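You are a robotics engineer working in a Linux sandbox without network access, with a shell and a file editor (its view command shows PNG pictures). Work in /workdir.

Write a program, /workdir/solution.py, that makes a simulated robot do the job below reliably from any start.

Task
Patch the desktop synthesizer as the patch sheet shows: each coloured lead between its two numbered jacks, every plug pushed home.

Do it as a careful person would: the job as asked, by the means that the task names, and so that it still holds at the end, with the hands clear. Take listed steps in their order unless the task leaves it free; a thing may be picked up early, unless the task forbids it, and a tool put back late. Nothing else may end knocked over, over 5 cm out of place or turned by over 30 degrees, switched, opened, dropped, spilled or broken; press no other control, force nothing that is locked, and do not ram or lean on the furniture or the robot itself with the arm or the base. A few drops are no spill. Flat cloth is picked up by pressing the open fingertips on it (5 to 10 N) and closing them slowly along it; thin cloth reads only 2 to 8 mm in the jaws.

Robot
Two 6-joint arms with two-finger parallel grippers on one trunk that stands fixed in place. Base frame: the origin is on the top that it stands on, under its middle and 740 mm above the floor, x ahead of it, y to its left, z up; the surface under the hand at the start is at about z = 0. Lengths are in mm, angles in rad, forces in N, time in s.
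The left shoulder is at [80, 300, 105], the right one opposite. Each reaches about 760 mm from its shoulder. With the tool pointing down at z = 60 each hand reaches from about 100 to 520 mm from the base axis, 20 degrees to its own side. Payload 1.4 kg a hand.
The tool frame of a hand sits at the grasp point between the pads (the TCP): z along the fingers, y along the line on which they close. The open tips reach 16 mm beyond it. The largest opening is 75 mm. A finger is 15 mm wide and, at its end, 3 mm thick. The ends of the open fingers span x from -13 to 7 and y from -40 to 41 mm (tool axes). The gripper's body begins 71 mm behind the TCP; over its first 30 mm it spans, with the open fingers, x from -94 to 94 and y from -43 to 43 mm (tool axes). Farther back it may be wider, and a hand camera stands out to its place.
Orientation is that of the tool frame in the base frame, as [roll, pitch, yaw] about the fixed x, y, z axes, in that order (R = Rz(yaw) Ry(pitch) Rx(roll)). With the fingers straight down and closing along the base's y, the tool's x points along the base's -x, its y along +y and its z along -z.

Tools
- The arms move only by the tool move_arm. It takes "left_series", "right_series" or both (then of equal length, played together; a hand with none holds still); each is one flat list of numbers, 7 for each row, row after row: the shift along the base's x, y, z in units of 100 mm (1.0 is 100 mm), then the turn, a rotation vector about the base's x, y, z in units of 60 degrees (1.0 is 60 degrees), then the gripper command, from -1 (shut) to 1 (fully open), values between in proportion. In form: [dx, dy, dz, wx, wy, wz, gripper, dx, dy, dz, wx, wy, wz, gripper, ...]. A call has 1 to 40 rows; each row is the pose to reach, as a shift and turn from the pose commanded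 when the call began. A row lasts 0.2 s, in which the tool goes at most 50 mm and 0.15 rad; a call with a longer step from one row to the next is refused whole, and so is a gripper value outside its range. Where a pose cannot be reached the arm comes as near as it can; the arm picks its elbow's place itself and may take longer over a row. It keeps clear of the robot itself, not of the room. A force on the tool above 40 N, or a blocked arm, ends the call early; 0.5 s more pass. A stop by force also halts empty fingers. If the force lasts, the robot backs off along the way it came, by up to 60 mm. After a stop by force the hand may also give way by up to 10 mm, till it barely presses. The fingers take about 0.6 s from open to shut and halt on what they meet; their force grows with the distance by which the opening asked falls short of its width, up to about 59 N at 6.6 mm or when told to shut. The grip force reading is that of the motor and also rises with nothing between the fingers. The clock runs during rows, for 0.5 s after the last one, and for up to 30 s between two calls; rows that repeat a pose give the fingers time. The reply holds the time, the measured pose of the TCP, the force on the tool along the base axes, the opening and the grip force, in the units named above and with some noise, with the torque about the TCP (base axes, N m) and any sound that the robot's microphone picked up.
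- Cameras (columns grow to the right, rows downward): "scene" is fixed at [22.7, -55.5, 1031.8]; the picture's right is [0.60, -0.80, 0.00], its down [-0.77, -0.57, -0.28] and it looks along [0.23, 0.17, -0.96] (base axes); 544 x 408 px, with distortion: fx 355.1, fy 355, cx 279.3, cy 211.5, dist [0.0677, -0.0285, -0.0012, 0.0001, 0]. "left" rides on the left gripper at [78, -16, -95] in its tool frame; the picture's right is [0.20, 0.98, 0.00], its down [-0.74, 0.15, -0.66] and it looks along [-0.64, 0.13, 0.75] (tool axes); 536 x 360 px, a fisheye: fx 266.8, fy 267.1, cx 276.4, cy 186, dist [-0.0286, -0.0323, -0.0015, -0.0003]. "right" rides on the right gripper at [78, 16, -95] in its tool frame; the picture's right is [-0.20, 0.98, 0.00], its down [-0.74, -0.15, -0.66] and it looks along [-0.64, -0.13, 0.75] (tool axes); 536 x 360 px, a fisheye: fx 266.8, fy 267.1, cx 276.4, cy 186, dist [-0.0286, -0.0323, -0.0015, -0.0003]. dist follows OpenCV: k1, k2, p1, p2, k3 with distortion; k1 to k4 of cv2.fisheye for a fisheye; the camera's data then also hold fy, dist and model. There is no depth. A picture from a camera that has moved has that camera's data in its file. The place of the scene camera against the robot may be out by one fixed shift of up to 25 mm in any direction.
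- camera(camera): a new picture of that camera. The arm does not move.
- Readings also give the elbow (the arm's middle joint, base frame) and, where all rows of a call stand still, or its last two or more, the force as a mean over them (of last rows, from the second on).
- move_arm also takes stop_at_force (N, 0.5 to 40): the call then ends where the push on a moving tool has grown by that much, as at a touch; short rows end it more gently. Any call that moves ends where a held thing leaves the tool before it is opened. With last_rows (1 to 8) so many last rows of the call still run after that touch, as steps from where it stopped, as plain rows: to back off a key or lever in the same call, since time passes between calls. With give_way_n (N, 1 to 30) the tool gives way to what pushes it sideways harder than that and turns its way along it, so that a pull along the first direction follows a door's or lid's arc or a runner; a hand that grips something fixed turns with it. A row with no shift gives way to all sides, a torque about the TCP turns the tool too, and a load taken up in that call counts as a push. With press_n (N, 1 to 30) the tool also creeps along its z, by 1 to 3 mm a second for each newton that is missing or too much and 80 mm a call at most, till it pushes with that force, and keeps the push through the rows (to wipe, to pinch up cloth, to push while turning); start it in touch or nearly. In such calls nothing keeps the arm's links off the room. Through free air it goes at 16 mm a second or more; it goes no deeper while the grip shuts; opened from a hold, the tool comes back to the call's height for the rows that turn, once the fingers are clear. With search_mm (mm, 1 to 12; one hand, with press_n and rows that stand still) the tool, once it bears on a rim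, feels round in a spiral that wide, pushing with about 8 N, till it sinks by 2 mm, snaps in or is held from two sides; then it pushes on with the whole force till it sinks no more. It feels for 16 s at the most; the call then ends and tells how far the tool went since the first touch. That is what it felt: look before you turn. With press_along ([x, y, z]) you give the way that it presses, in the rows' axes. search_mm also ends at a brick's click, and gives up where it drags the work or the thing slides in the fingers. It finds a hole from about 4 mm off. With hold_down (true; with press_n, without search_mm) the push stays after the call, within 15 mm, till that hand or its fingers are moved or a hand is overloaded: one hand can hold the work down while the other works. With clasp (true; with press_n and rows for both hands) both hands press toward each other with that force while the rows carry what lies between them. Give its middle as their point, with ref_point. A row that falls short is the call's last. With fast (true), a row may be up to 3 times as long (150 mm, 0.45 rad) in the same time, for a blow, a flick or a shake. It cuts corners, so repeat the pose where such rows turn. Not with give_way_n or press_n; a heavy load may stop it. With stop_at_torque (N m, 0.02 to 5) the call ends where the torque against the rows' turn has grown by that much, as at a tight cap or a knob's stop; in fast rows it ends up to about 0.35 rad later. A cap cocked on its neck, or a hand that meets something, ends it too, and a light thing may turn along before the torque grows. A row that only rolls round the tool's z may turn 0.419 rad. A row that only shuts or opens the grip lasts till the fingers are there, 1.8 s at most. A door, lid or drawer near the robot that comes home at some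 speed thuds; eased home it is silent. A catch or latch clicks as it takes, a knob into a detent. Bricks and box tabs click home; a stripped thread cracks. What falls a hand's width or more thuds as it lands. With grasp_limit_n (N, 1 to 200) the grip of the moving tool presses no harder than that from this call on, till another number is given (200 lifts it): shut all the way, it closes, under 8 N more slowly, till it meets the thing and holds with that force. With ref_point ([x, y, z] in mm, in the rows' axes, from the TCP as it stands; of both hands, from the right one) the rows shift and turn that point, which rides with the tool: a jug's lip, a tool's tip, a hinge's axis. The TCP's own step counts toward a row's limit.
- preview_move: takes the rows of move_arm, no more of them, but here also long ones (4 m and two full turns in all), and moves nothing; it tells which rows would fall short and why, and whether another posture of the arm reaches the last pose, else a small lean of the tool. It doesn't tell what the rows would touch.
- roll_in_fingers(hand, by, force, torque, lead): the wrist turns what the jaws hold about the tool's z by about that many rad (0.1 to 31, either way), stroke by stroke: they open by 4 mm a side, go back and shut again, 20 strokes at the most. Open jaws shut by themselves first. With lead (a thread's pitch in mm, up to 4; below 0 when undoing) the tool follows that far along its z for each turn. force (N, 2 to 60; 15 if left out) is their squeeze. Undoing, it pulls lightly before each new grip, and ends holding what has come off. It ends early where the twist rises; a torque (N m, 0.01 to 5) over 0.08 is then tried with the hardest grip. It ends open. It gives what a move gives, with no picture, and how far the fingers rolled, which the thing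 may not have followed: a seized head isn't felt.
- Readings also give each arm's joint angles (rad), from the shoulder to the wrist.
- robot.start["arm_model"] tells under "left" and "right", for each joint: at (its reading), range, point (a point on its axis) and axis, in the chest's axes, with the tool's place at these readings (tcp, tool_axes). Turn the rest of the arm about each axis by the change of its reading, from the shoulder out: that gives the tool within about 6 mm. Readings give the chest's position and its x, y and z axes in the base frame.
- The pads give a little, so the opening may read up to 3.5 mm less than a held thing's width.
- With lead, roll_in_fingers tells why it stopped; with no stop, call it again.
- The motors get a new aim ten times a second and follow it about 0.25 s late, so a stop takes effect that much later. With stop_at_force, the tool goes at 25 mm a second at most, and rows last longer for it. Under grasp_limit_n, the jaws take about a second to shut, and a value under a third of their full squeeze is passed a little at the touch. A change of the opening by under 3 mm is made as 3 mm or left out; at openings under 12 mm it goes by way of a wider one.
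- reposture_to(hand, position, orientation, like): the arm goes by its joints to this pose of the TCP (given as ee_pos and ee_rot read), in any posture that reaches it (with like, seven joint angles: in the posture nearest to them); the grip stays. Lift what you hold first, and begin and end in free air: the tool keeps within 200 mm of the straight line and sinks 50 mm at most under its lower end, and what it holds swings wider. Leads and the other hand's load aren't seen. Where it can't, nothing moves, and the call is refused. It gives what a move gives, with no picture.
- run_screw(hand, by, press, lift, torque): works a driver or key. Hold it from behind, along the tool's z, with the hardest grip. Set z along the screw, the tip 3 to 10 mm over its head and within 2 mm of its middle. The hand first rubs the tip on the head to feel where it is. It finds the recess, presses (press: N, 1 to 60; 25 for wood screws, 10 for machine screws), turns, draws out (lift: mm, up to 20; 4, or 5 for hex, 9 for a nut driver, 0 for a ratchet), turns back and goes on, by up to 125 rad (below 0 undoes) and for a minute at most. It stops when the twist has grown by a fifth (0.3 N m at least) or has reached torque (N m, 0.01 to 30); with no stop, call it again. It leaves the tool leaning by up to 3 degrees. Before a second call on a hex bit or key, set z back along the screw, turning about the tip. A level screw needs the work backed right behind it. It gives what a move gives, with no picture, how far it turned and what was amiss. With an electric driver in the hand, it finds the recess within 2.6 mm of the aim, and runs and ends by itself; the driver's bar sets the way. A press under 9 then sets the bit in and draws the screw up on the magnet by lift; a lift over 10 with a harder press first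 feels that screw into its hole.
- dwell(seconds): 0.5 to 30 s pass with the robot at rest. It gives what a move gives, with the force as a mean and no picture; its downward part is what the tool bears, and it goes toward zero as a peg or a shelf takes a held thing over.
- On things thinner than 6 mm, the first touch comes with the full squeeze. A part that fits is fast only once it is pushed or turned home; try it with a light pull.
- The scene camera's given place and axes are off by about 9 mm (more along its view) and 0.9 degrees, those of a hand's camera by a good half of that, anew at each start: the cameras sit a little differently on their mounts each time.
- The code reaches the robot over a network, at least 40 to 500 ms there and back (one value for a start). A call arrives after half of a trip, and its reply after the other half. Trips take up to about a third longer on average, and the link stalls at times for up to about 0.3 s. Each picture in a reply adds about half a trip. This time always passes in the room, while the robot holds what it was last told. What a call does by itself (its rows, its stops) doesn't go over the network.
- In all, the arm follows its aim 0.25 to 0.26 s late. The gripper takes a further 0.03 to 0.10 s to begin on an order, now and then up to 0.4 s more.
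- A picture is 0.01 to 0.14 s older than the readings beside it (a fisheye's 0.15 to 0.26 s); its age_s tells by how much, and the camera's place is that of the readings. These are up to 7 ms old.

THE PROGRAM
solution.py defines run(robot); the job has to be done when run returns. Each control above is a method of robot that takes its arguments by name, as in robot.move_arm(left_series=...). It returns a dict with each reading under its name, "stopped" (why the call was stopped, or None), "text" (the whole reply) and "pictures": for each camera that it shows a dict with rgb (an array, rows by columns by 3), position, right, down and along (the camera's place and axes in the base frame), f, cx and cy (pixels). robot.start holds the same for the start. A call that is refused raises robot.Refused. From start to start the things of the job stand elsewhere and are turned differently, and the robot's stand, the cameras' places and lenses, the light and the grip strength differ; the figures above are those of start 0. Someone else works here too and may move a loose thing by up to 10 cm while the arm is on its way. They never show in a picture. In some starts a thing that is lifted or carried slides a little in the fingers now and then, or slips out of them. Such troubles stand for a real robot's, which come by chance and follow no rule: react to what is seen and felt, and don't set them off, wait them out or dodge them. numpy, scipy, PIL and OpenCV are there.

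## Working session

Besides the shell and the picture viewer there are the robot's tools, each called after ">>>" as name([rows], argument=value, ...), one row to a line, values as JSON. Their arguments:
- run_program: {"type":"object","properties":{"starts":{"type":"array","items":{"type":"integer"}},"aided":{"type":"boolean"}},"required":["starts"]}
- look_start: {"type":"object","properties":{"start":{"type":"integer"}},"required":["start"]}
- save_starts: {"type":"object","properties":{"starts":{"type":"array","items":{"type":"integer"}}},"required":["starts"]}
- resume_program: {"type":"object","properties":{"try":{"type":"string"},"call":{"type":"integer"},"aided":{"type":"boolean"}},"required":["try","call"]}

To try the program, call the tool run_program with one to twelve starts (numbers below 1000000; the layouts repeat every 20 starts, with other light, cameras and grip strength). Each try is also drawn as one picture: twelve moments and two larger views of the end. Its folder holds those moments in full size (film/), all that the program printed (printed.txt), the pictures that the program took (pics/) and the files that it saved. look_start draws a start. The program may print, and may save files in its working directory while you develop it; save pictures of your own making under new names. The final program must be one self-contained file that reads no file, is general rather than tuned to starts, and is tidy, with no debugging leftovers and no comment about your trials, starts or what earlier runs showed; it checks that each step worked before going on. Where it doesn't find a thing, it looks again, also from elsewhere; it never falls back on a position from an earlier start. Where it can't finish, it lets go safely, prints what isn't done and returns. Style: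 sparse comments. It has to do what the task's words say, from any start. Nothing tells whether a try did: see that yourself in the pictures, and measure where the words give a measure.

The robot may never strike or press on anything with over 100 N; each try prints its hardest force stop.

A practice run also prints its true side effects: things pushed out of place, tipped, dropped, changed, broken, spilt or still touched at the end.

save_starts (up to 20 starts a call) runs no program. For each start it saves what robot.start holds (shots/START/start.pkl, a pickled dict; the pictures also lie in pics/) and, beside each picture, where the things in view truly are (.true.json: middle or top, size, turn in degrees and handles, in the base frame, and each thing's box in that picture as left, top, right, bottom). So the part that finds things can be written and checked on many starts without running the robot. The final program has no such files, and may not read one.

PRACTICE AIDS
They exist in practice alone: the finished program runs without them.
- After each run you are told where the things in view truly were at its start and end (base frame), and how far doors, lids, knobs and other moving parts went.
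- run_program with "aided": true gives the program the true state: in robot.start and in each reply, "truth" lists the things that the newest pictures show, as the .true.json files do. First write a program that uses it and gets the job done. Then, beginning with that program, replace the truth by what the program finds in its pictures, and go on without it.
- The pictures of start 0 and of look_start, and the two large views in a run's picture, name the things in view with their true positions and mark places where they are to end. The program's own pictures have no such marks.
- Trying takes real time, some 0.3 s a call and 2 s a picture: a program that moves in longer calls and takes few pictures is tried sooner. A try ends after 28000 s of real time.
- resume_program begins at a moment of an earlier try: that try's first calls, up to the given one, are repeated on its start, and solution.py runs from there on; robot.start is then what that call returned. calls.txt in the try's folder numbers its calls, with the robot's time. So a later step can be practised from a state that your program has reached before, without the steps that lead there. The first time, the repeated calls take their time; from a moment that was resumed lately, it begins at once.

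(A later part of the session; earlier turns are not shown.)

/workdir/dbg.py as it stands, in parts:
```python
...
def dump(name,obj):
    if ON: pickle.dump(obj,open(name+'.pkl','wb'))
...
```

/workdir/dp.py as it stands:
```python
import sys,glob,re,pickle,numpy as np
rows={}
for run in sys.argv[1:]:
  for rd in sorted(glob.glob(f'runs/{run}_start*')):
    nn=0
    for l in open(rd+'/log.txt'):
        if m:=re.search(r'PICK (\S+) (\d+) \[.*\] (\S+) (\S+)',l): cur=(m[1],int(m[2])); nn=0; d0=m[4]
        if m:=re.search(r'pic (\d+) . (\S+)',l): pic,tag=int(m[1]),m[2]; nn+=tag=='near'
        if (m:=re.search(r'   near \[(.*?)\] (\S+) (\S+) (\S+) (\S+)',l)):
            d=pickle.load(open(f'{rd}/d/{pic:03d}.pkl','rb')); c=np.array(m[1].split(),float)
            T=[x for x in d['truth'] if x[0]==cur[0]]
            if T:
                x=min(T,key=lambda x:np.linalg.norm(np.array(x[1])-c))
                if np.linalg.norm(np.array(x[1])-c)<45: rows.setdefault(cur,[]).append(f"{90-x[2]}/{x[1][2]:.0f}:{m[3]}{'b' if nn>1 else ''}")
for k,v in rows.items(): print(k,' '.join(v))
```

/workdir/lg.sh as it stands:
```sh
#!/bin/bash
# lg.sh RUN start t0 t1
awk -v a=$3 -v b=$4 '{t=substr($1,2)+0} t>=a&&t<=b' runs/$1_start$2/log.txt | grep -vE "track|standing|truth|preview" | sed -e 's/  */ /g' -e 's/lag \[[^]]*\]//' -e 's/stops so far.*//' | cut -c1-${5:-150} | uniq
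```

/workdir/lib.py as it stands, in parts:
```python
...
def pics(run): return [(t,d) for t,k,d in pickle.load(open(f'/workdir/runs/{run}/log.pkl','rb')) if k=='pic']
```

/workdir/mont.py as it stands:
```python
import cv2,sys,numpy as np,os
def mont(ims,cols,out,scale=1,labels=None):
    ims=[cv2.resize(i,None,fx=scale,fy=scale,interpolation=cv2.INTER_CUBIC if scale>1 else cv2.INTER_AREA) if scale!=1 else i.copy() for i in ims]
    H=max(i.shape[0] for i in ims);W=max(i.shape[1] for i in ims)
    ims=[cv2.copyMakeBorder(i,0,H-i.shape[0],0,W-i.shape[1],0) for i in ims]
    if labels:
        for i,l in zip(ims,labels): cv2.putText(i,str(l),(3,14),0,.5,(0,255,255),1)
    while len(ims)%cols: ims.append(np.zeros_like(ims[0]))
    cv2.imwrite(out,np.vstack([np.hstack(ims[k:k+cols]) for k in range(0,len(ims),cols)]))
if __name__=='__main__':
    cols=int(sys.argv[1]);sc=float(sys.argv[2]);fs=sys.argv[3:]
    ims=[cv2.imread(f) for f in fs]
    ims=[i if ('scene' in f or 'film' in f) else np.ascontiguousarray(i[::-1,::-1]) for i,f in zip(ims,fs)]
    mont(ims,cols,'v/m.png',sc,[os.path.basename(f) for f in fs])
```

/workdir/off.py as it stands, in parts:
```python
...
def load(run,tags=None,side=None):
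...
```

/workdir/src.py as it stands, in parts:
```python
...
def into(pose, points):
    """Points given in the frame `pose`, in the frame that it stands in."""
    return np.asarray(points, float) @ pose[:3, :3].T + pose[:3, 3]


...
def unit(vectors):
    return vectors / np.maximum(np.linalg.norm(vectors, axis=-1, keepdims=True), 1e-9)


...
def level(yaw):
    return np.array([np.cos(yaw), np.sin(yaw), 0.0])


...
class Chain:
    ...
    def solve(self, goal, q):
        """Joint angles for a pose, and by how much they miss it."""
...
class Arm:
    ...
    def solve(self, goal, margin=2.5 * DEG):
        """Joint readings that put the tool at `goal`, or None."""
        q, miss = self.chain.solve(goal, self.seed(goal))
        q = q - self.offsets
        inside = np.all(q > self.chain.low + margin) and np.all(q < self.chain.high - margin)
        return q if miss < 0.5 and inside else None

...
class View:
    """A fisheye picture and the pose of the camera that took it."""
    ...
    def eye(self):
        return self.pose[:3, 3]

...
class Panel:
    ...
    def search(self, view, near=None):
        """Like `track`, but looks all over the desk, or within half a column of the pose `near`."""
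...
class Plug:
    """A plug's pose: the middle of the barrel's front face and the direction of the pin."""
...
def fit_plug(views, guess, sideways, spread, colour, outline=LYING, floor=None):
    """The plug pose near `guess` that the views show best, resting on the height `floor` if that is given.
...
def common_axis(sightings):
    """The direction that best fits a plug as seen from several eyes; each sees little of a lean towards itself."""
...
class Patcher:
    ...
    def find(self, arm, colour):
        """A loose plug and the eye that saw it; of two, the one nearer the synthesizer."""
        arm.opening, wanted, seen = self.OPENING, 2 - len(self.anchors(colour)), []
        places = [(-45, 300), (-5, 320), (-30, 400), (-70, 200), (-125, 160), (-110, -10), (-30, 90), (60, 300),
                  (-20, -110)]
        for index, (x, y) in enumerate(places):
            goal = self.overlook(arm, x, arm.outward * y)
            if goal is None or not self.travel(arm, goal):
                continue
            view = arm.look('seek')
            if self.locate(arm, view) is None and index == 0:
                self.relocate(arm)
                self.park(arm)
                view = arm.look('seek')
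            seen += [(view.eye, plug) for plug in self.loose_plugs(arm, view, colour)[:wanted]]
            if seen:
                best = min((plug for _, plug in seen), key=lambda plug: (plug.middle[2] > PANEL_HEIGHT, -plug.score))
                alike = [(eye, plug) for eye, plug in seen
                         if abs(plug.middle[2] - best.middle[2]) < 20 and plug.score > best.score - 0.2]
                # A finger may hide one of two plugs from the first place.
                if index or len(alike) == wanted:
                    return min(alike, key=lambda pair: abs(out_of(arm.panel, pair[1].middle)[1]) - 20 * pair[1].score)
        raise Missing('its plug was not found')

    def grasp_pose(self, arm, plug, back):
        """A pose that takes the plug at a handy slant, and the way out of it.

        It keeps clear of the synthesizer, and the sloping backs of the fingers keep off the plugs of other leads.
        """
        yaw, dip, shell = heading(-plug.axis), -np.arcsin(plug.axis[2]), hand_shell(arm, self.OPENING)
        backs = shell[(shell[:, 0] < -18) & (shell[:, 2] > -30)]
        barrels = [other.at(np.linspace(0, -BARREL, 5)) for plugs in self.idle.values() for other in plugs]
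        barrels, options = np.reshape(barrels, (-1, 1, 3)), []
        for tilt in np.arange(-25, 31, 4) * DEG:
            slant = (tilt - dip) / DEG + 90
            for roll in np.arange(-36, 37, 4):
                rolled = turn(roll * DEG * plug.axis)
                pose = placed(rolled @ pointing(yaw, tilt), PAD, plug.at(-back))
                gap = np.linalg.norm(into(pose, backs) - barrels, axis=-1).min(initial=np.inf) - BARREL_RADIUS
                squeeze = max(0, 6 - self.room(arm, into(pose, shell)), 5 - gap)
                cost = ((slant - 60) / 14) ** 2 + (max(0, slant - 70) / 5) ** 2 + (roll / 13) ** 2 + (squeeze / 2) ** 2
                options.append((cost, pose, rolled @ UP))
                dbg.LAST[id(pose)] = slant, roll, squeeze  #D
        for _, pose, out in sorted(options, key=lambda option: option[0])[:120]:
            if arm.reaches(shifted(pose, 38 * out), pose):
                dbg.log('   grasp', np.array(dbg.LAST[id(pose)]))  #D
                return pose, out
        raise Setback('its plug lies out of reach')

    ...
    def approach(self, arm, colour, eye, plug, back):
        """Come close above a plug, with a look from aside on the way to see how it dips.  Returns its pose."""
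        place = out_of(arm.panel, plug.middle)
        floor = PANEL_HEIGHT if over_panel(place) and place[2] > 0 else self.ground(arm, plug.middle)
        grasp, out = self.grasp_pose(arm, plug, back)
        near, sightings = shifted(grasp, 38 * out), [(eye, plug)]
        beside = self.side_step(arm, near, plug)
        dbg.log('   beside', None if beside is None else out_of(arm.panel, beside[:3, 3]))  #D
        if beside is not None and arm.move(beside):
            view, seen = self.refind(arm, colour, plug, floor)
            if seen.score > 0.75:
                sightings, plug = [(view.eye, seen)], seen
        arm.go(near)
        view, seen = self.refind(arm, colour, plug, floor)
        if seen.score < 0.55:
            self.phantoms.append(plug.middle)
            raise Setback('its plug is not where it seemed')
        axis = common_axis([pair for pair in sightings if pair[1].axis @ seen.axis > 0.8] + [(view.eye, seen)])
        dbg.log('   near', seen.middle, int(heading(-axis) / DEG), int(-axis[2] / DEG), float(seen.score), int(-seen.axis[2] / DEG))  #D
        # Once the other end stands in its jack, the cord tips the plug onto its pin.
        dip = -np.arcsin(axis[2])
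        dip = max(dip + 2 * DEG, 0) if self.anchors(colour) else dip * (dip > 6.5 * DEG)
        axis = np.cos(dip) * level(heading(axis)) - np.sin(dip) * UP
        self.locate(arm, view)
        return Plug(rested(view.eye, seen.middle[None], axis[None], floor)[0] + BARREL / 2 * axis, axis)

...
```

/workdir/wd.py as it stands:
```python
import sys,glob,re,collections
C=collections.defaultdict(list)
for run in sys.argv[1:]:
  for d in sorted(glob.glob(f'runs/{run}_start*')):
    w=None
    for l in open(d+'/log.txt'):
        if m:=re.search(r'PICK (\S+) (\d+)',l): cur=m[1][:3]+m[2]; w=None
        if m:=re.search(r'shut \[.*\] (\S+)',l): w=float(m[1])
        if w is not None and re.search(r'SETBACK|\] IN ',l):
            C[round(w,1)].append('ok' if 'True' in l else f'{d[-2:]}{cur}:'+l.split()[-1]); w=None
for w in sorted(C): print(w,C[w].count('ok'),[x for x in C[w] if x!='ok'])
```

```bash
cd /workdir && python dp.py 025 026 | cut -c1-330; python wd.py 024 025 026
```

```text
('red', 1) 0/15:-1b 0/15:-2b 0/15:-2b 0/15:1b 0/15:-2b 0/15:0b 0/15:-1b 0/15:-1b 0/15:-2b 0/15:-1b 0/15:-2b 0/15:-1b 0/15:-2b 0/15:0b 0/15:-5b 0/15:0b 0/15:-1b 0/15:-2b 0/15:0b 0/15:-2b 0/15:-2b 0/15:-2b 0/15:-2b 0/15:-1b
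('red', 2) 6/16:13b 8/16:3b 8/16:3b 7/16:8b 6/16:12b 8/16:9b 8/16:0b 8/16:11b 8/16:3b 8/16:3b 8/16:1b 8/16:3b 8/16:8b 8/16:8b 8/16:10b 8/16:9b 8/16:9b 8/16:17b 6/16:5b 8/16:8b 8/16:10b 7/16:3b 8/16:6b 8/16:13b 7/16:7b 8/16:2b
('green', 10) 0/15:-1b 0/15:-2b 0/15:1b 0/15:0b 0/15:-3b 0/15:-2b 0/15:-3b 0/15:3b 0/15:-2b 0/15:-3b 0/15:0b 0/15:-5b 0/15:-1b 0/15:-5b 0/15:-3b 0/15:-2b 0/15:2b 0/15:-2b 0/15:-1b 0/15:-5b 0/15:-3b 0/15:-2b 0/15:0b 0/15:-3b
('green', 5) 8/16:4b 8/16:2b 8/16:5b 8/16:4b 8/16:4b 8/16:6b 8/16:2b 8/16:6b 8/16:6b 8/16:5b 9/16:3b 8/16:7b 8/16:4b 8/21:4b 8/16:3b 8/16:4b 8/16:4b 9/16:6b 8/16:-6b 8/16:4b 8/16:6b 8/16:7b 8/16:5b 9/16:6b 8/16:5b 8/16:6b 8/16:4b
('orange', 14) 0/15:0b 0/15:-6b 0/15:-5b 0/15:0b 0/15:0b 0/15:1b 0/15:-3b 0/15:-4b 0/15:-2b 0/15:-2b 0/15:0b 0/15:0b 0/15:0b 0/15:-2b 0/15:-5b 0/15:0b 0/15:-1b 0/15:-3b 0/15:0b 0/15:-2b 0/15:-2b 0/15:-3b 0/15:0b 0/15:0b
('orange', 7) 0/15:6b 0/15:1b 20/22:22b 0/15:1b 21/23:17b 21/23:22b 15/19:12b 0/15:0b 0/15:0b 20/22:21b 0/15:0b 0/15:-1b 0/15:-1b 0/15:-2b 0/15:-1b 0/15:0b 0/15:4b 21/23:19b 0/15:6b 0/15:3b 0/15:0b 0/15:-1b 0/15:1b 20/22:19b
('purple', 15) 0/15:0b 0/15:-2b 0/15:0b 0/15:2b 0/15:-4b 0/15:2b 0/15:0b 0/15:-3b 0/15:1b 0/15:-1b
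('blue', 12) 0/15:0b 0/15:-1b 0/15:1b 0/15:2b 0/15:3b 0/15:0b 0/15:4b 0/15:0b 0/15:0b 0/15:0b 0/15:0b 8/16:5b 0/15:0b 0/15:-2b 0/15:0b 0/15:1b 0/15:3b 0/15:-3b 0/15:1b 0/15:0b 0/15:-2b 0/15:0b 0/15:1b 0/15:-1b
('blue', 13) 8/16:9b 14/19:13b 13/19:13b 11/18:17b 12/18:9b 17/21:17b 18/21:15b 8/16:4b 18/22:15b 11/17:6b 11/18:9b 30/28:26b 19/22:13b 15/20:15b 28/26:20b 9/16:6b 29/27:23b 29/27:24b 10/17:6b 25/25:19b 9/17:6b 30/28:24b
('yellow', 9) 0/15:0b 0/15:-2b 0/15:0b 0/15:2b 0/15:-1b 0/15:-2b 0/15:-1b 0/15:-2b 0/15:0b 0/15:0b 0/15:-1b 0/15:0b 0/15:-1b 0/15:0b 0/15:-2b 0/15:0b 0/15:0b 0/15:1b 0/15:-1b 0/15:-2b 0/15:0b 0/15:-3b 0/15:-1b
('yellow', 11) 8/16:8b 8/16:8b 4/15:0b 0/15:17b 8/16:0b 8/16:17b 8/16:12b 5/16:0b 4/16:-11b 8/16:0b 8/16:12b 8/16:3b 8/16:8b 8/16:1b 8/16:6b 8/16:6b 8/16:7b 8/16:15b 8/16:17b 8/16:20b 15/58:18 3/57:3 9/58:7 8/16:4b 8/16:-20b 8/16:10b 8/16:5b
('white', 8) 0/15:0b 0/15:-3b 0/15:1b 0/15:0b 0/15:0b 0/15:0b 0/15:3b
0.0 0 ['83red2:missed', '85blu13:missed', '94gre5:missed', '05red2:missed', '07yel11:missed', '07yel11:missed', '07yel11:missed', '10red2:missed']
2.5 0 ['79blu13:missed']
10.3 0 ['94gre5:missed']
11.2 0 ['83red2:out']
11.5 0 ['90yel11:missed']
11.9 0 ['07yel11:fingers']
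12.2 2 []
12.3 1 []
12.4 11 []
12.5 63 ['05yel11:False']
12.6 167 ['78blu13:fingers', '83blu13:fingers', '89gre5:False', '02whi8:mouth']
12.7 133 ['76ora7:fingers']
12.8 47 ['79ora7:fingers', '80blu13:fingers', '80yel11:False', '84blu13:fingers']
12.9 63 ['75ora7:fingers', '98gre5:False']
13.0 3 []
22.4 0 ['02gre5:missed']
```

```bash
cd /workdir && for s in 105 106 107 109; do grep -A8 "PICK yellow 11" runs/026_start$s/log.txt | grep -m1 "pic" ; done; for s in 105 110; do grep -A8 "PICK red 2" runs/026_start$s/log.txt | grep -m1 "pic"; done; cat dips.py | head -50; cat t_see.py | head -40
```

```text
[1081.8]    pic 163 l near
[907.6]    pic 159 l near
[867.2]    pic 159 l near
[890.9]    pic 167 l near
[186.9]    pic 30 l near
[166.0]    pic 28 l near
import sys,pickle,glob,re,numpy as np,collections
R=collections.defaultdict(list)
for rd in sorted(glob.glob(f'runs/{sys.argv[1]}_start*')):
    P=None
    for l in open(rd+'/log.txt'):
        if m:=re.search(r'pic (\d+) . (\S+)',l):
            pic=int(m[1])
            if m[2]=='held' and P and t is not None:
                d=pickle.load(open(f'{rd}/d/{pic:03d}.pkl','rb')); T=[x for x in d['truth'] if x[0]==P[1]]
                if T: x=min(T,key=lambda x:np.linalg.norm(np.array(x[1])-d['tool'][:3,3])); R[P[1]+P[2]][-1]+=f'>{90-x[2]}'
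        if m:=re.search(r'PICK (\S+) (\d+) \[(.*?)\] (\S+) (\S+)',l): P=m
        if m:=re.search(r'near \[(.*?)\] (\S+) (\S+)',l):
            d=pickle.load(open(f'{rd}/d/{pic:03d}.pkl','rb')); T=[x for x in d['truth'] if x[0]==P[1]]; t=None; c=np.array(m[1].split(),float)
            if T:
                x=min(T,key=lambda x:np.linalg.norm(np.array(x[1])-c))
                if np.linalg.norm(np.array(x[1])-c)<25: t=90-x[2]
            R[P[1]+P[2]].append(f'{P[5]},{m[3]}|{t}')
for k,v in R.items(): print(k,' '.join(v))
# replay Load.see over the first attempt of each pick
import sys,glob,re,pickle,numpy as np,types,dbg
import src as S
dbg.log=lambda *a:None; dbg.mark=lambda *a,**k:None
run=sys.argv[1]; jacks=sys.argv[2:]
for rd in sorted(glob.glob(f'runs/{run}_start*')):
    pic=0;load=None;out=''
    for l in open(rd+'/log.txt'):
        if m:=re.search(r'pic (\d+) \S+ (\S+)',l): pic=int(m[1]); tag=m[2]
        if m:=re.search(r'PICK (\S+) (\d+)',l): col=m[1]; jack=m[2]; load=None; n=0
        if m:=re.search(r'held slant (\S+) side (\S+) reach (\S+) grip \[(.*?)\]',l):
            if jack not in jacks or n>2: continue
            n+=1; d=pickle.load(open(f'{rd}/d/{pic:03d}.pkl','rb')); v=S.View(d['pic'],d['q'],d['pose'],d['white'])
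            if tag=='held':
                arm=types.SimpleNamespace(mount=d['mount'],width=12.6)
                load=S.Load(arm,col,S.slanted(np.radians(float(m[1])),float(m[3]),np.array(m[4].split(),float))); out+=f'\n{rd[-2:]} {col[:3]} {jack}'
            if load is None: continue
            t=load.see(v); out+=f' | {pic} {np.degrees(load.slant):.0f},{load.reach:.1f} @{t:.2f} (was {float(m[1]):.0f},{float(m[3]):.0f})'
    print(out,end='')
```

```bash
cd /workdir && python pk.py 026 4 2.0 crop=140,130,360,330 all 105:163-164 106:159-160 107:159-160 109:167-168 105:30-31 110:28-29
```

```text
(no output)
```

View /workdir/v/m.png

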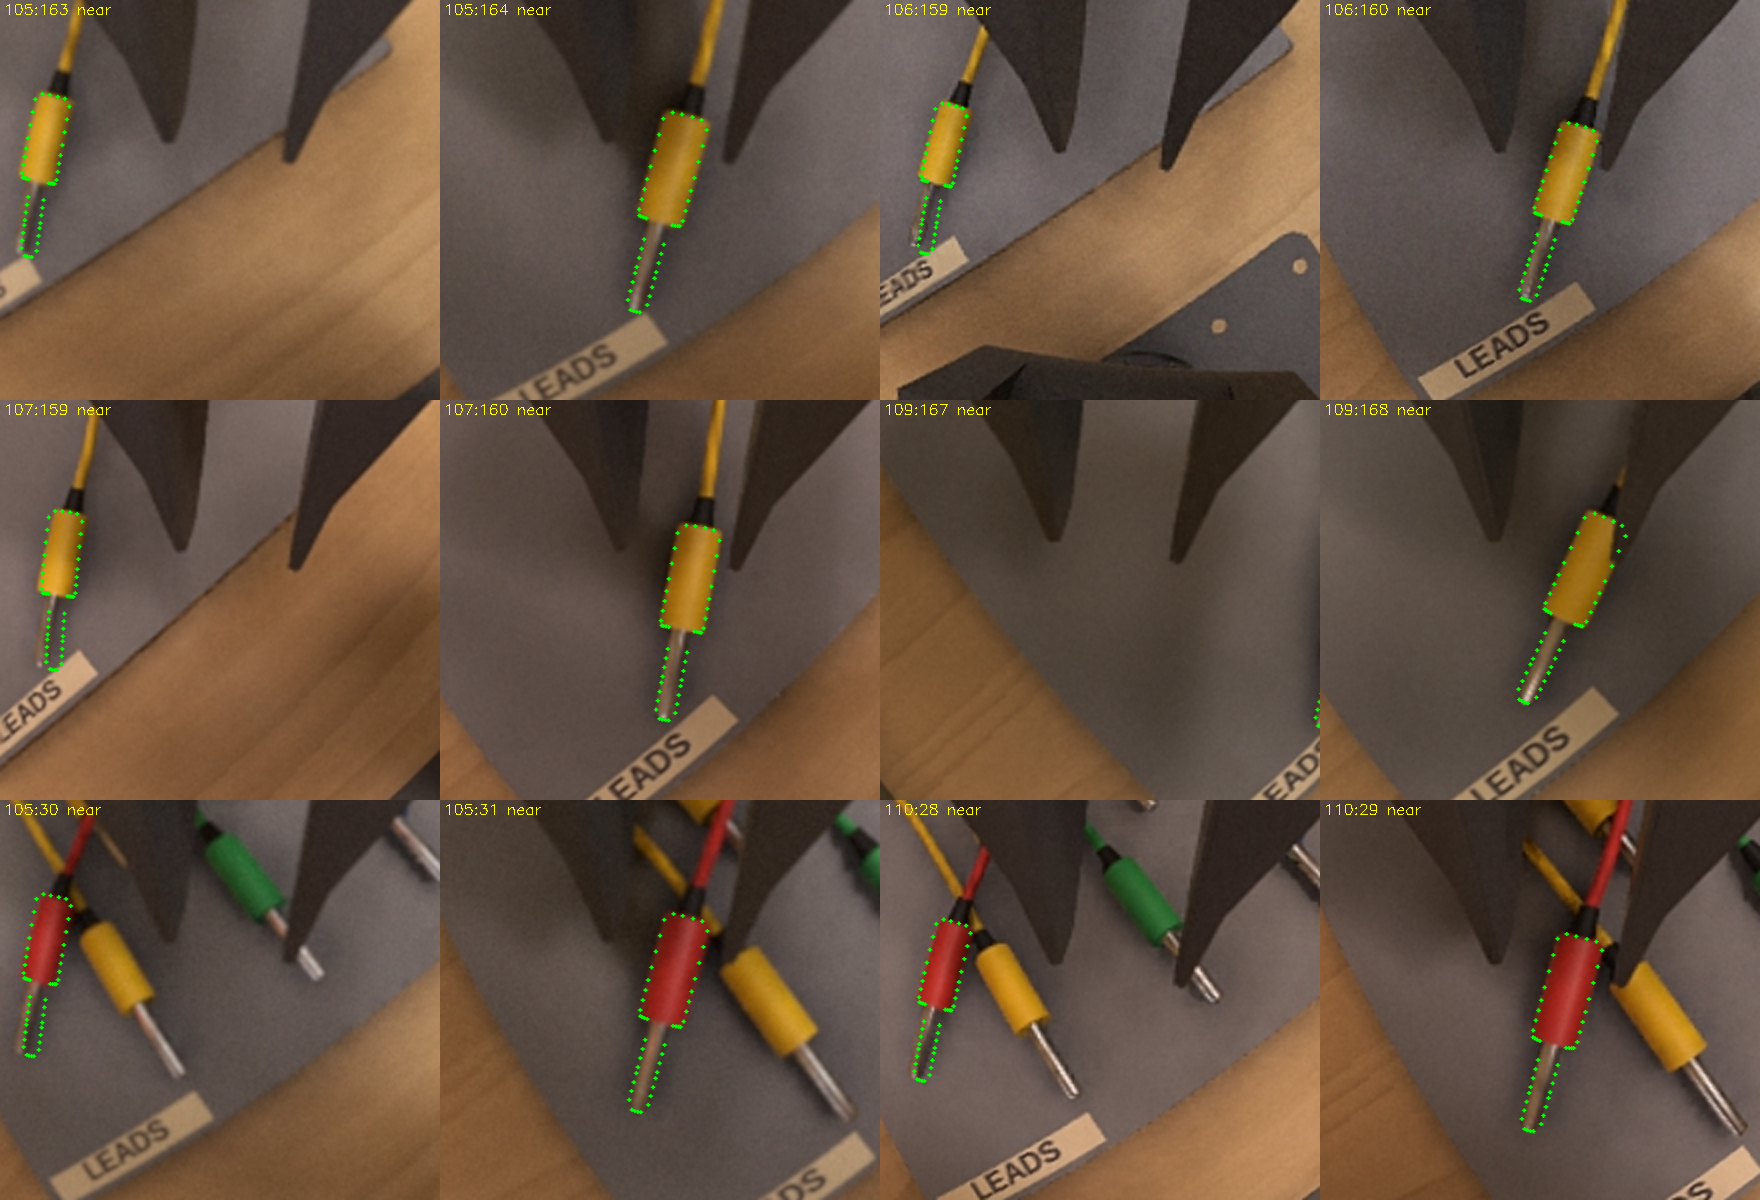

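```bash
cd /workdir && cat > tri.py <<'EOF'
# triangulated height and dip estimates against the truth
import sys,glob,re,pickle,numpy as np,dbg
import src as S
from multiprocessing import Pool
dbg.log=lambda *a:None; dbg.mark=lambda *a,**k:None
D=S.DEG
def job(rd):
    out=[];pics=[]
    for l in open(rd+'/log.txt'):
        if m:=re.search(r'PICK (\S+) (\d+) \[(.*?)\] (\S+) (\S+)',l): P=m; pics=[]; seek=pic
        if m:=re.search(r'pic (\d+) . (\S+)',l):
            pic=int(m[1])
            if m[2]=='near': pics.append(pic)
        if (m:=re.search(r'   near \[(.*?)\] (\S+) (\S+) (\S+) (\S+)',l)) and len(pics)==2:
            ds=[pickle.load(open(f'{rd}/d/{p:03d}.pkl','rb')) for p in pics]
            c=np.array(m[1].split(),float); T=[x for x in ds[1]['truth'] if x[0]==P[1]]
            if not T: continue
            x=min(T,key=lambda x:np.linalg.norm(np.array(x[1])-c))
            if np.linalg.norm(np.array(x[1])-c)>45: continue
            if P[2] in('1','10','14','15','12','9','8') and hash(rd)%4: continue
            yaw,dip=float(P[4])*D,float(P[5])*D
            ax=-np.cos(dip)*S.level(yaw)-np.sin(dip)*S.UP
            plug=S.Plug(S.into(ds[0]['panel'],np.array(P[3].split(),float))+16*ax,ax)
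            seen=[]
            for d in ds:
                v=S.View(d['pic'],d['q'],d['pose'],d['white'])
                plug=S.fit_plug([v],plug,np.cross(S.UP,plug.axis),[4,4,5,5,5],P[1],floor=8.)
                seen.append((v.eye,plug))
            out.append(dict(rd=rd,col=P[1],jack=int(P[2]),true=(90-x[2],x[1]),seen=[(e,p.front,p.axis,p.score) for e,p in seen],first=dip/D,log=(float(m[3]),float(m[5])),pics=pics))
    return out
if __name__=='__main__':
    R=sum(Pool(2).map(job,[r for run in sys.argv[1:] for r in sorted(glob.glob(f'runs/{run}_start*'))]),[])
    pickle.dump(R,open('/tmp/tri.pkl','wb')); print(len(R))
EOF
time OMP_NUM_THREADS=1 OPENBLAS_NUM_THREADS=1 python tri.py 025 026
cat > tri2.py <<'EOF'
import pickle,numpy as np,src as S,collections
R=pickle.load(open('/tmp/tri.pkl','rb')); G=collections.defaultdict(list)
for r in R:
    s=[(e,S.Plug(f,a,sc)) for e,f,a,sc in r['seen']]
    if min(p.score for _,p in s)<.75: continue
    A=np.zeros((3,3));b=np.zeros(3)
    for e,p in s:
        u=S.unit(p.middle-e);M=np.eye(3)-np.outer(u,u);A+=M;b+=M@e
    c=np.linalg.solve(A,b); two=-np.degrees(np.arcsin(S.common_axis(s)[2]))
    d=[-np.degrees(np.arcsin(p.axis[2])) for _,p in s]
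    G[r['col'][:3]+str(r['jack'])].append(f"{r['true'][0]}:{two:.0f},{d[0]:.0f},{d[1]:.0f},z{c[2]-r['true'][1][2]:+.0f}")
for k,v in G.items(): print(k,' '.join(v))
EOF
python tri2.py
```

```text
177
red2 6:13,2,2,z+4 8:3,2,6,z+2 8:3,3,7,z+3 7:9,6,8,z+2 6:13,4,8,z+4 8:10,8,8,z+2 8:5,3,9,z+3 8:11,6,7,z+4 8:1,3,4,z+2 8:4,2,4,z+4 8:2,4,6,z+4 8:3,3,7,z+2 8:8,6,9,z-1 8:9,5,6,z+3 8:11,4,5,z-0 8:-1,5,7,z+2 8:10,-0,-2,z+2 8:18,8,7,z+1 6:5,4,7,z+0 8:8,7,7,z+5 8:11,9,8,z+1 7:4,-1,5,z+3 8:3,2,5,z+3 8:13,7,9,z-1 7:7,8,8,z-2 8:2,2,4,z+4
gre5 8:5,1,3,z+5 8:3,3,2,z+5 8:6,3,5,z+4 8:5,3,3,z-0 8:4,1,5,z+4 8:8,8,9,z+5 8:2,10,8,z+4 8:6,8,4,z+4 8:6,5,3,z+5 9:3,8,6,z+3 8:8,14,12,z+3 8:4,1,1,z+5 8:4,4,7,z-14 8:4,1,3,z+2 8:4,13,9,z+4 8:4,5,7,z+2 9:6,1,4,z+4 8:-7,2,5,z-2 8:5,3,10,z+8 8:6,4,2,z+4 8:8,17,9,z+7 8:5,4,5,z+6 9:6,14,11,z+3 8:5,6,7,z+2 8:6,9,9,z-1 8:3,4,3,z+4
blu13 8:10,7,10,z+8 14:14,16,19,z+5 13:14,11,14,z+5 12:8,7,10,z+7 17:17,14,18,z+3 18:16,13,19,z+7 8:6,2,4,z+5 18:14,17,20,z+8 11:6,3,11,z+5 11:9,5,10,z+5 30:28,24,29,z+8 19:14,10,19,z+7 15:17,16,20,z+5 28:21,19,24,z+4 9:7,7,9,z+3 29:25,21,28,z+9 29:24,22,23,z+7 10:7,4,7,z+5 25:20,20,24,z+5 9:7,5,6,z+0 30:25,24,30,z+7
yel11 8:19,8,12,z+4 8:8,8,10,z+4 4:0,2,2,z+4 0:16,-3,-1,z-6 8:1,8,9,z+3 8:17,8,8,z+7 8:12,8,2,z+3 5:-1,3,-0,z+2 4:-12,5,3,z-7 8:-0,0,6,z+6 8:12,9,7,z+6 8:3,6,6,z+6 8:10,10,10,z+5 8:2,6,10,z+5 8:2,6,8,z+2 8:6,6,5,z+4 8:7,5,9,z+2 8:14,2,-2,z+1 8:16,-1,-3,z+6 8:21,6,5,z+3 8:5,2,5,z+5 8:-21,5,6,z-6 8:11,8,12,z-6 8:5,7,9,z+5
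ora7 0:1,5,7,z+2 20:22,19,22,z+8 0:1,3,4,z+11 21:20,19,20,z+10 21:23,20,21,z+7 15:12,8,14,z+4 0:-1,3,5,z-1 0:6,5,7,z+4 20:22,17,19,z+7 0:-0,2,5,z+1 0:-1,1,3,z+1 0:-1,1,6,z-1 0:-2,1,4,z+3 0:-0,3,5,z-7 0:-1,-1,4,z-1 0:4,-0,1,z-7 21:20,18,20,z+4 0:7,1,3,z+3 0:4,6,8,z-1 0:0,1,3,z-1 0:-1,2,4,z+5 0:1,6,9,z+9 20:20,18,19,z+6
red1 0:-2,1,2,z-1 0:-2,4,5,z+3 0:-1,0,3,z+4 0:-1,0,5,z+0 0:-1,1,3,z+0 0:0,1,5,z+2 0:-3,-0,5,z-1 0:-2,-0,3,z+4 0:-3,0,8,z-3
gre10 0:-4,-3,3,z+2 0:2,2,4,z+2 0:-4,1,3,z-2 0:-2,2,7,z-2 0:3,2,5,z+5 0:-2,4,11,z-0 0:-5,0,4,z+1 0:-3,-2,2,z-4 0:-2,-0,1,z-4
ora14 0:-3,1,3,z+5 0:-5,-0,3,z+5 0:-2,3,5,z+2 0:-1,-0,2,z-1 0:-2,2,6,z-3 0:0,0,2,z+3 0:-3,-1,2,z+5 0:-2,1,2,z+3 0:-0,3,1,z+10
whi8 0:2,3,4,z+5 0:2,6,4,z+5 0:2,1,6,z+0 0:3,5,5,z+6
blu12 0:3,2,4,z+5 0:-0,-0,3,z+3 0:-1,6,6,z+1 0:2,1,6,z+2 0:3,4,8,z+3 0:1,2,5,z+3 0:-0,3,4,z+2 0:-2,0,2,z-0 0:1,1,6,z-3
yel9 0:-2,-2,1,z+1 0:-2,-1,3,z-1 0:-1,2,3,z-0 0:-3,1,3,z-2 0:1,6,8,z+1 0:1,5,6,z-1 0:-1,3,4,z-1 0:-2,-0,2,z-1 0:-4,2,4,z-3
pur15 0:-1,0,2,z+5 0:1,-2,2,z+0 0:-0,1,6,z+1 0:1,1,5,z+3 0:-2,2,-3,z+8
real	0m20.493s
user	0m35.728s
sys	0m1.111s
```

```bash
cd /workdir && L=""; for s in 100 101 104 107 99 103; do p=$(grep -B4 "PICK blue 13" runs/026_start$s/log.txt | grep -m1 "pic " | awk '{print $3}'); L="$L $s:$((p-1))-$((p+2))"; done; echo $L; python pk.py 026 4 0.8 nomark $L
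```

```text
100:134-137 101:135-138 104:134-137 107:135-138 99:134-137 103:136-139
```

View /workdir/v/m.png

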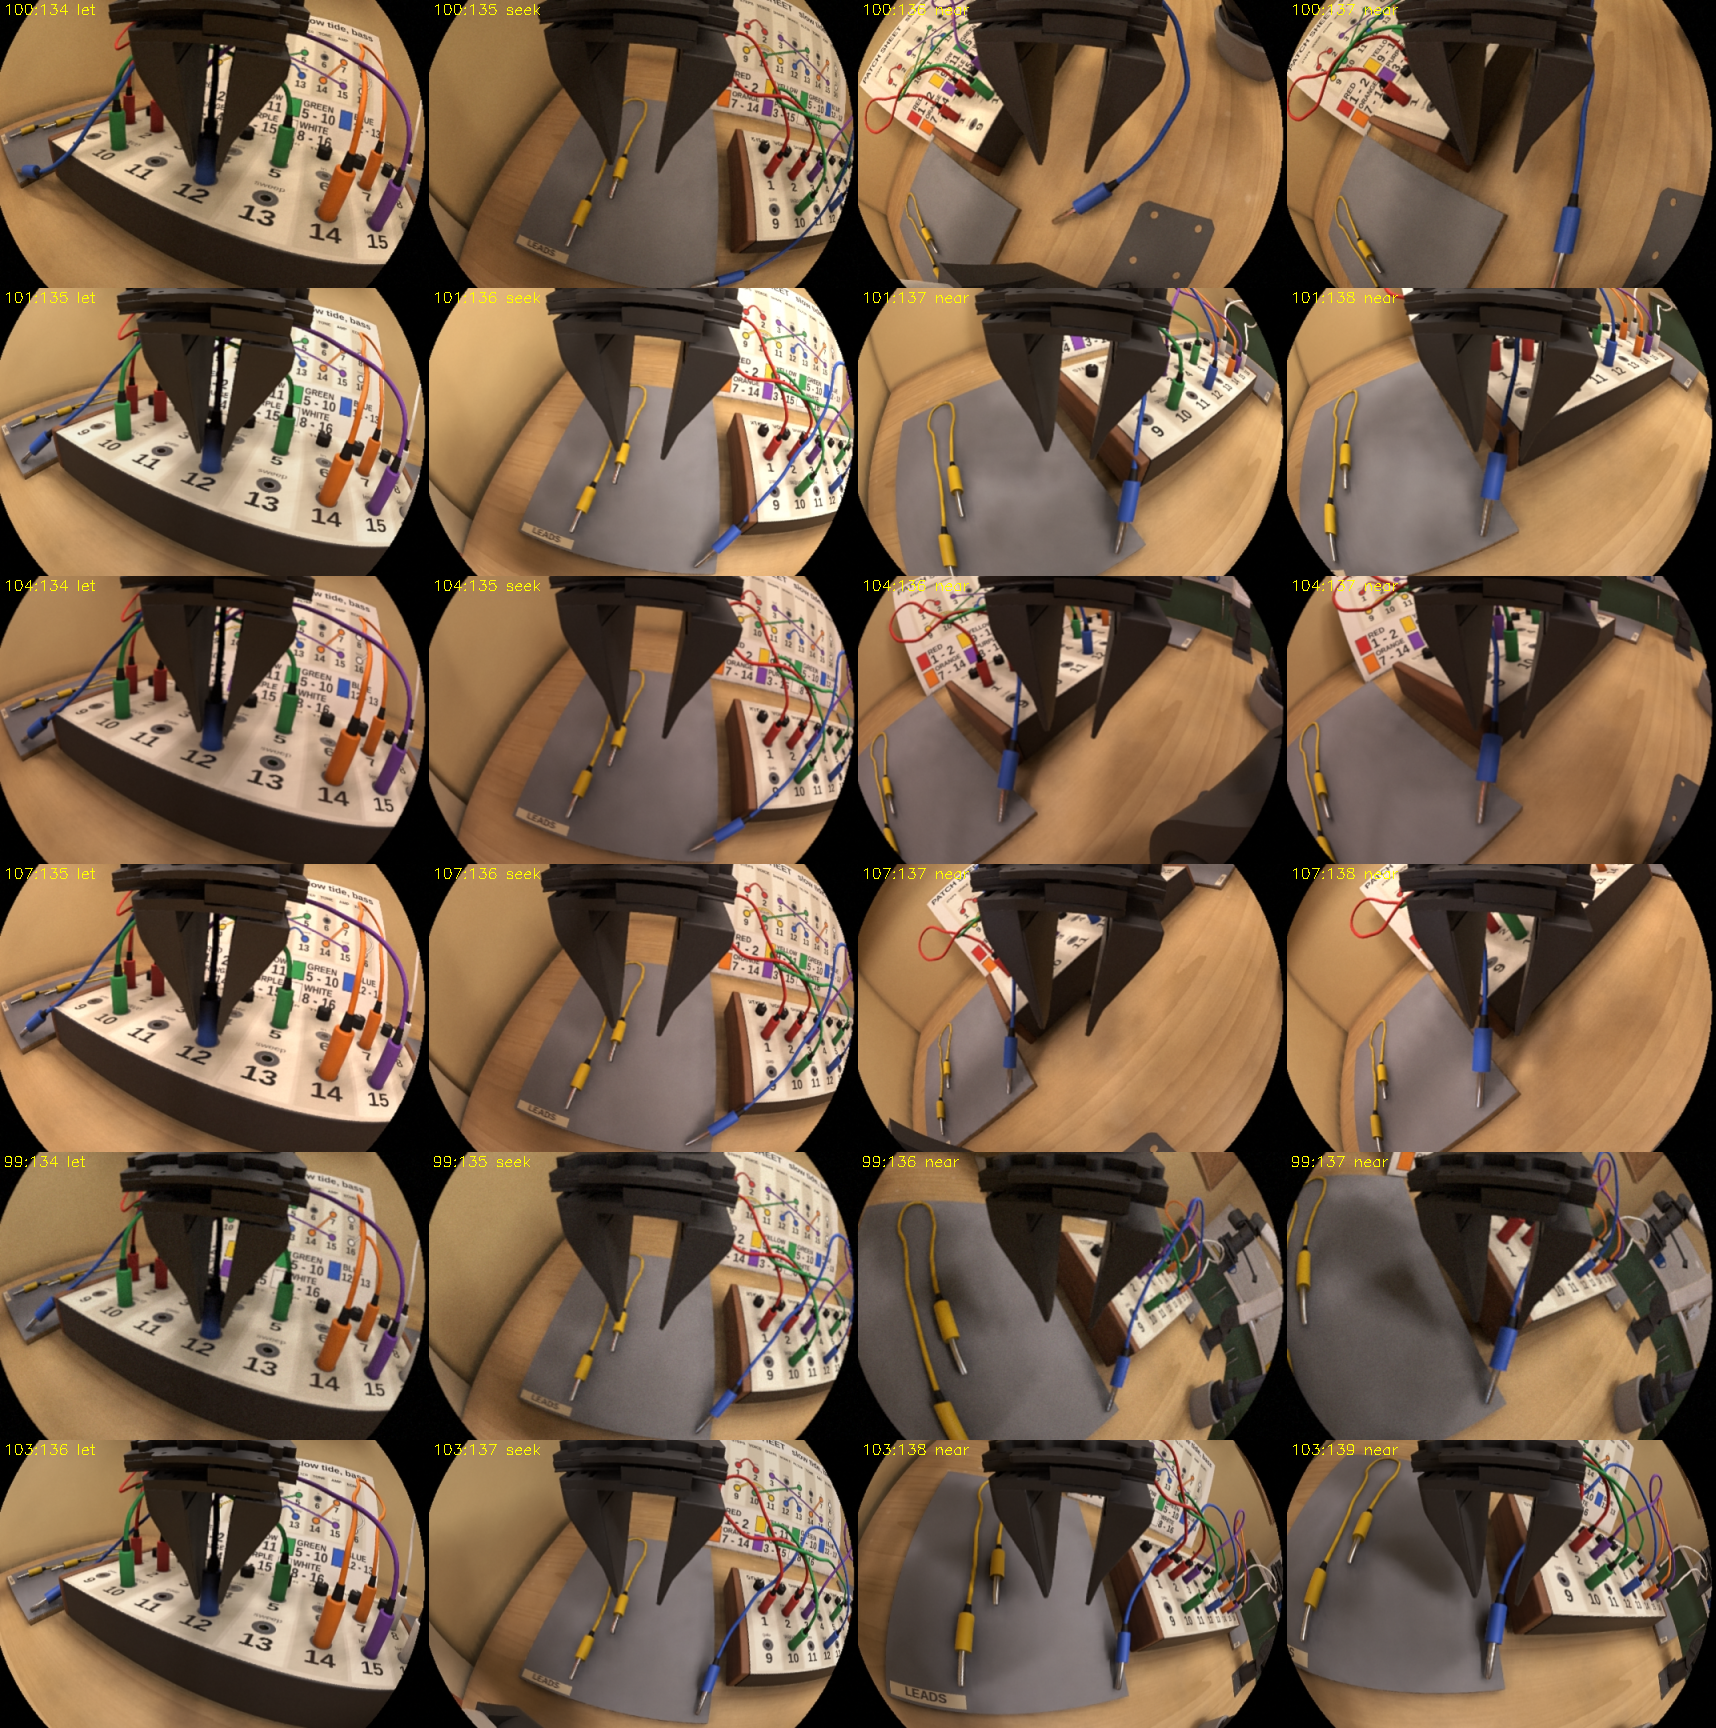

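```bash
cd /workdir && cat /tmp/geo4.py | head -40; grep -h "preview" runs/02[3-6]_start*/log.txt | grep -o "robot's body[^.]*\.\|too near[^.]*" | sort | uniq -c | sort -rn | head; grep -h -m2 "robot's body" runs/026_start1{00,07}/log.txt | cut -c1-700; ./lg.sh 026 107 1077 1090 200 | grep " mv"; python - <<'EOF'
import pickle,numpy as np,glob
s=pickle.load(open(sorted(glob.glob('shots/*/start.pkl'))[0],'rb'))
m=s['arm_model']['left']
for k in ('at','range','point','axis'): print(k,np.round(m[k],2).tolist())
EOF
```

```text
exec(open('/tmp/geo2.py').read().split('seq=')[0])
P.panel.filled={1:'r',2:'r',10:'g',5:'g',14:'o',7:'o',12:'b'}
for c in ((270,0),(320,100),(270,100),(270,-100)):
    for a in P.arms: a.panel=frame(np.eye(3),[*c,50])
    out=[]
    for x,y,h,d in [(24,225,0,0),(-66,230,-50,18),(-100,185,-75,0),(-68,292,-48,6),(-68,355,-56,9),(18,-258,40,2),(5,-253,62,20),(8,-325,62,3),(10,-230,0,0)]:
        a=P.arms[y<0]; ax=-np.cos(d*DEG)*level(h*DEG)-np.sin(d*DEG)*UP
        p=Plug(into(a.panel,[x,y,-35+30*np.sin(d*DEG)])+16*ax,ax); G.clear(); t=time.time()
        try:
            g,o=P.grasp_pose(a,p,20); b=P.side_step(a,shifted(g,38*o),p)
            out.append(f"{G[-1][1].round().astype(int).tolist()}{None if b is None else out_of(a.panel,b[:3,3]).round().astype(int).tolist()}".replace(' ',''))
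        except Setback as e: out.append(str(e))
    print(c,' '.join(out))
     44 robot's body; short by 207.
     32 robot's body; short by 206.
     24 robot's body; short by 205.
     22 robot's body; short by 21.
     21 robot's body; short by 26.
     21 robot's body; short by 25.
     20 robot's body; short by 162.
     19 robot's body; short by 17.
     18 robot's body; short by 27.
     18 robot's body; short by 22.
[856.7]    preview left hand would fall short: row 1, 2, 3 (row 1: the arm would meet the robot's body; short by 25.0 mm and 0.175 rad; another posture of the arm reaches the last pose)
[856.7]    preview left hand would fall short: row 1, 2, 3 (row 1: the arm would meet the robot's body; short by 47.0 mm and 0.332 rad; no clear posture reaches the last pose from here; it does with the tool turned by [-0.105, 0.227, 0.052] rad about the base axes)
[739.1]    preview left hand would fall short: row 1, 2, 3 (row 1: the arm would meet the robot's body; short by 14.0 mm and 0.087 rad; no clear posture reaches the last pose from here; it does with the tool turned by [-0.175, 0.192, -0.035] rad about the base axes)
[739.1]    preview left hand would fall short: row 1, 2, 3 (row 1: the arm would meet the robot's body; short by 7.0 mm and 0.035 rad; no clear posture reaches the last pose from here; it does with the tool turned by [-0.175, 0.192, -0.017] rad about the base axes)
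[1077.1] mv r [167. -4.4 185.1]  F [-0.5 -3.8 -2.7] w 26.20
[1082.6] mv r [112.3 233.9 79.4]  F [-2.4 -9.1 -1.4] w 26.20 right hand out of reach, approached as far as the arm can: row 15 (row 15: the arm would meet the other arm; short by 4.0 mm and 0.017 rad)
[1083.4] mv r [114. 234.1 78.5]  F [-1.1 -3.6 -1.8] w 26.20
[1084.4] mv r [105.4 211.3 67.6]  F [3. 9.8 1.1] w 26.20 right hand out of reach, approached as far as the arm can: row 2 (row 2: the arm would meet the robot's body; short by 9.0 mm and 0.0 rad)
[1085.7] mv r [106.2 210.3 67. ]  F [2.3 6.8 1.8] w 26.20
[1087.7] mv r [105.3 210.4 154.1]  F [-1.7 -3.8 -2.7] w 26.20
[1088.5] mv r [104.3 210.5 154.2]  F [0.8 3.3 1.1] w 26.20
at [0.01, 0.43, 0.0, 1.29, 1.42, 1.56, 0.01]
range [[-2.58, 3.02], [-1.54, 2.06], [0.0, 0.0], [0.03, 3.05], [-1.54, 1.54], [0.03, 3.11], [-2.06, 2.06]]
point [[60.0, 300.0, -40.9], [80.0, 299.8, 0.0], [80.0, 299.8, 0.0], [190.9, 298.7, 239.6], [442.2, 296.4, 261.4], [481.1, 296.0, 187.1], [441.4, 296.1, 152.1]]
axis [[0.0, 0.0, -1.0], [0.01, 1.0, 0.0], [0.0, 0.0, 0.0], [0.01, 1.0, 0.0], [0.01, 1.0, 0.0], [1.0, -0.01, -0.01], [0.01, 0.01, 1.0]]
```

```bash
cd /workdir && for r in 022 024 025 026; do for d in runs/${r}_start*; do s=$(grep "SETBACK" $d/log.txt | sed -e 's/\[\([0-9]*\)\.[0-9]\] SETBACK /\1 /' -e 's/its plug //; s/the plug //; s/the //g; s/ in fingers//; s/is not where it seemed/notwhere/; s/was not found/notfound/; s/lies out of reach/unreach/' | cut -c1-34 | tr '\n' ';'); [ -n "$s" ] && echo "${d#runs/}: $s"; done; done; echo; grep -l "held thing left" runs/02[2-6]_start*/log.txt; grep -h "held thing left" runs/02[2-6]_start*/log.txt | cut -c1-60
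```

```text
022_start61: 1131 yellow 11 was drawn out;
022_start64: 301 orange 7 was drawn out;335 orange 7 sits badly;
022_start65: 211 red 2 was drawn out;219 red 2 sits badly;247 red 2 fingers hold something e;766 white 8 was drawn out;789 white 8 sits badly;928 white 16 could not be brought ;
022_start66: 383 green 5 unreach;790 blue 13 grasp missed;919 yellow 11 out of reach;920 yellow 11 out of reach;922 yellow 11 out of reach;924 yellow 11 out of reach;926 yellow 11 out of reach;
022_start67: 234 red 2 was drawn out;259 red 2 sits badly;303 red 2 could not be brought to ;337 red 2 could not be brought to ;657 orange 7 pin did not find jack;
022_start68: 281 orange 14 grasp missed;301 orange 14 grasp missed;
022_start70: 250 red 2 pin did not find jack's ;432 orange 14 sits badly;505 orange 14 was drawn out;522 orange 14 sits badly;1046 white 16 could not be brought;
024_start75: 360 orange 7 sits badly;
024_start76: 301 orange 7 sits badly;
024_start78: 866 blue 13 sits badly;
024_start79: 291 orange 7 sits badly;815 blue 13 grasp missed;
024_start80: 874 blue 13 sits badly;
024_start81: 712 blue 13 arm was stopped on its;753 blue 13 arm was stopped on its;780 blue 13 arm was stopped on its;807 blue 13 arm was stopped on its;835 blue 13 arm was stopped on its;861 blue 13 arm was stopped on its;888 blue 13 arm was stopped on its;916 blue 13 arm was stopped on its;
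024_start82: 917 blue 13 arm was stopped on its;
024_start83: 176 red 2 slipped out;215 red 2 grasp missed;911 blue 13 sits badly;935 blue 13 notwhere;949 blue 13 arm was stopped on its;963 blue 13 arm was stopped on its;976 blue 13 arm was stopped on its;990 blue 13 arm was stopped on its;
024_start84: 737 blue 13 sits badly;
024_start85: 880 blue 13 grasp missed;
025_start90: 1111 yellow 11 grasp missed;
025_start94: 289 green 5 grasp missed;308 green 5 grasp missed;
025_start98: 882 blue 13 notfound;915 blue 13 notfound;947 blue 13 notfound;978 blue 13 notfound;1011 blue 13 notfound;1044 blue 13 notfound;
026_start100: 866 blue 13 notwhere;907 blue 13 notfound;935 blue 13 unreach;964 blue 13 unreach;993 blue 13 unreach;1021 blue 13 unreach;1066 blue 13 notfound;1094 blue 13 unreach;
026_start102: 328 green 5 grasp missed;843 white 8 pin did not find jack';
026_start105: 197 red 2 grasp missed;
026_start107: 887 yellow 11 sits badly;913 yellow 11 grasp missed;939 yellow 11 grasp missed;965 yellow 11 grasp missed;984 yellow 11 notwhere;1000 yellow 11 notwhere;1045 yellow 11 notfound;1084 yellow 11 arm was stopped on ;
026_start110: 174 red 2 grasp missed;

runs/022_start71/log.txt
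runs/024_start81/log.txt
runs/025_start89/log.txt
runs/026_start107/log.txt
[532.4]    mv l [260.4 -81.2  83.7] lag [ 0.5  0.1  0.9 -0.2
[712.5]    mv l [166.  189.6  69.1] lag [ -2.   -0.9   4.5  
[308.8]    mv l [263.9 -21.   93.7] lag [-0.  -0.2  0.4  0. 
[886.2]    mv l [289.9 127.4  85.7] lag [ 0.   0.8  0.2  0.1
```

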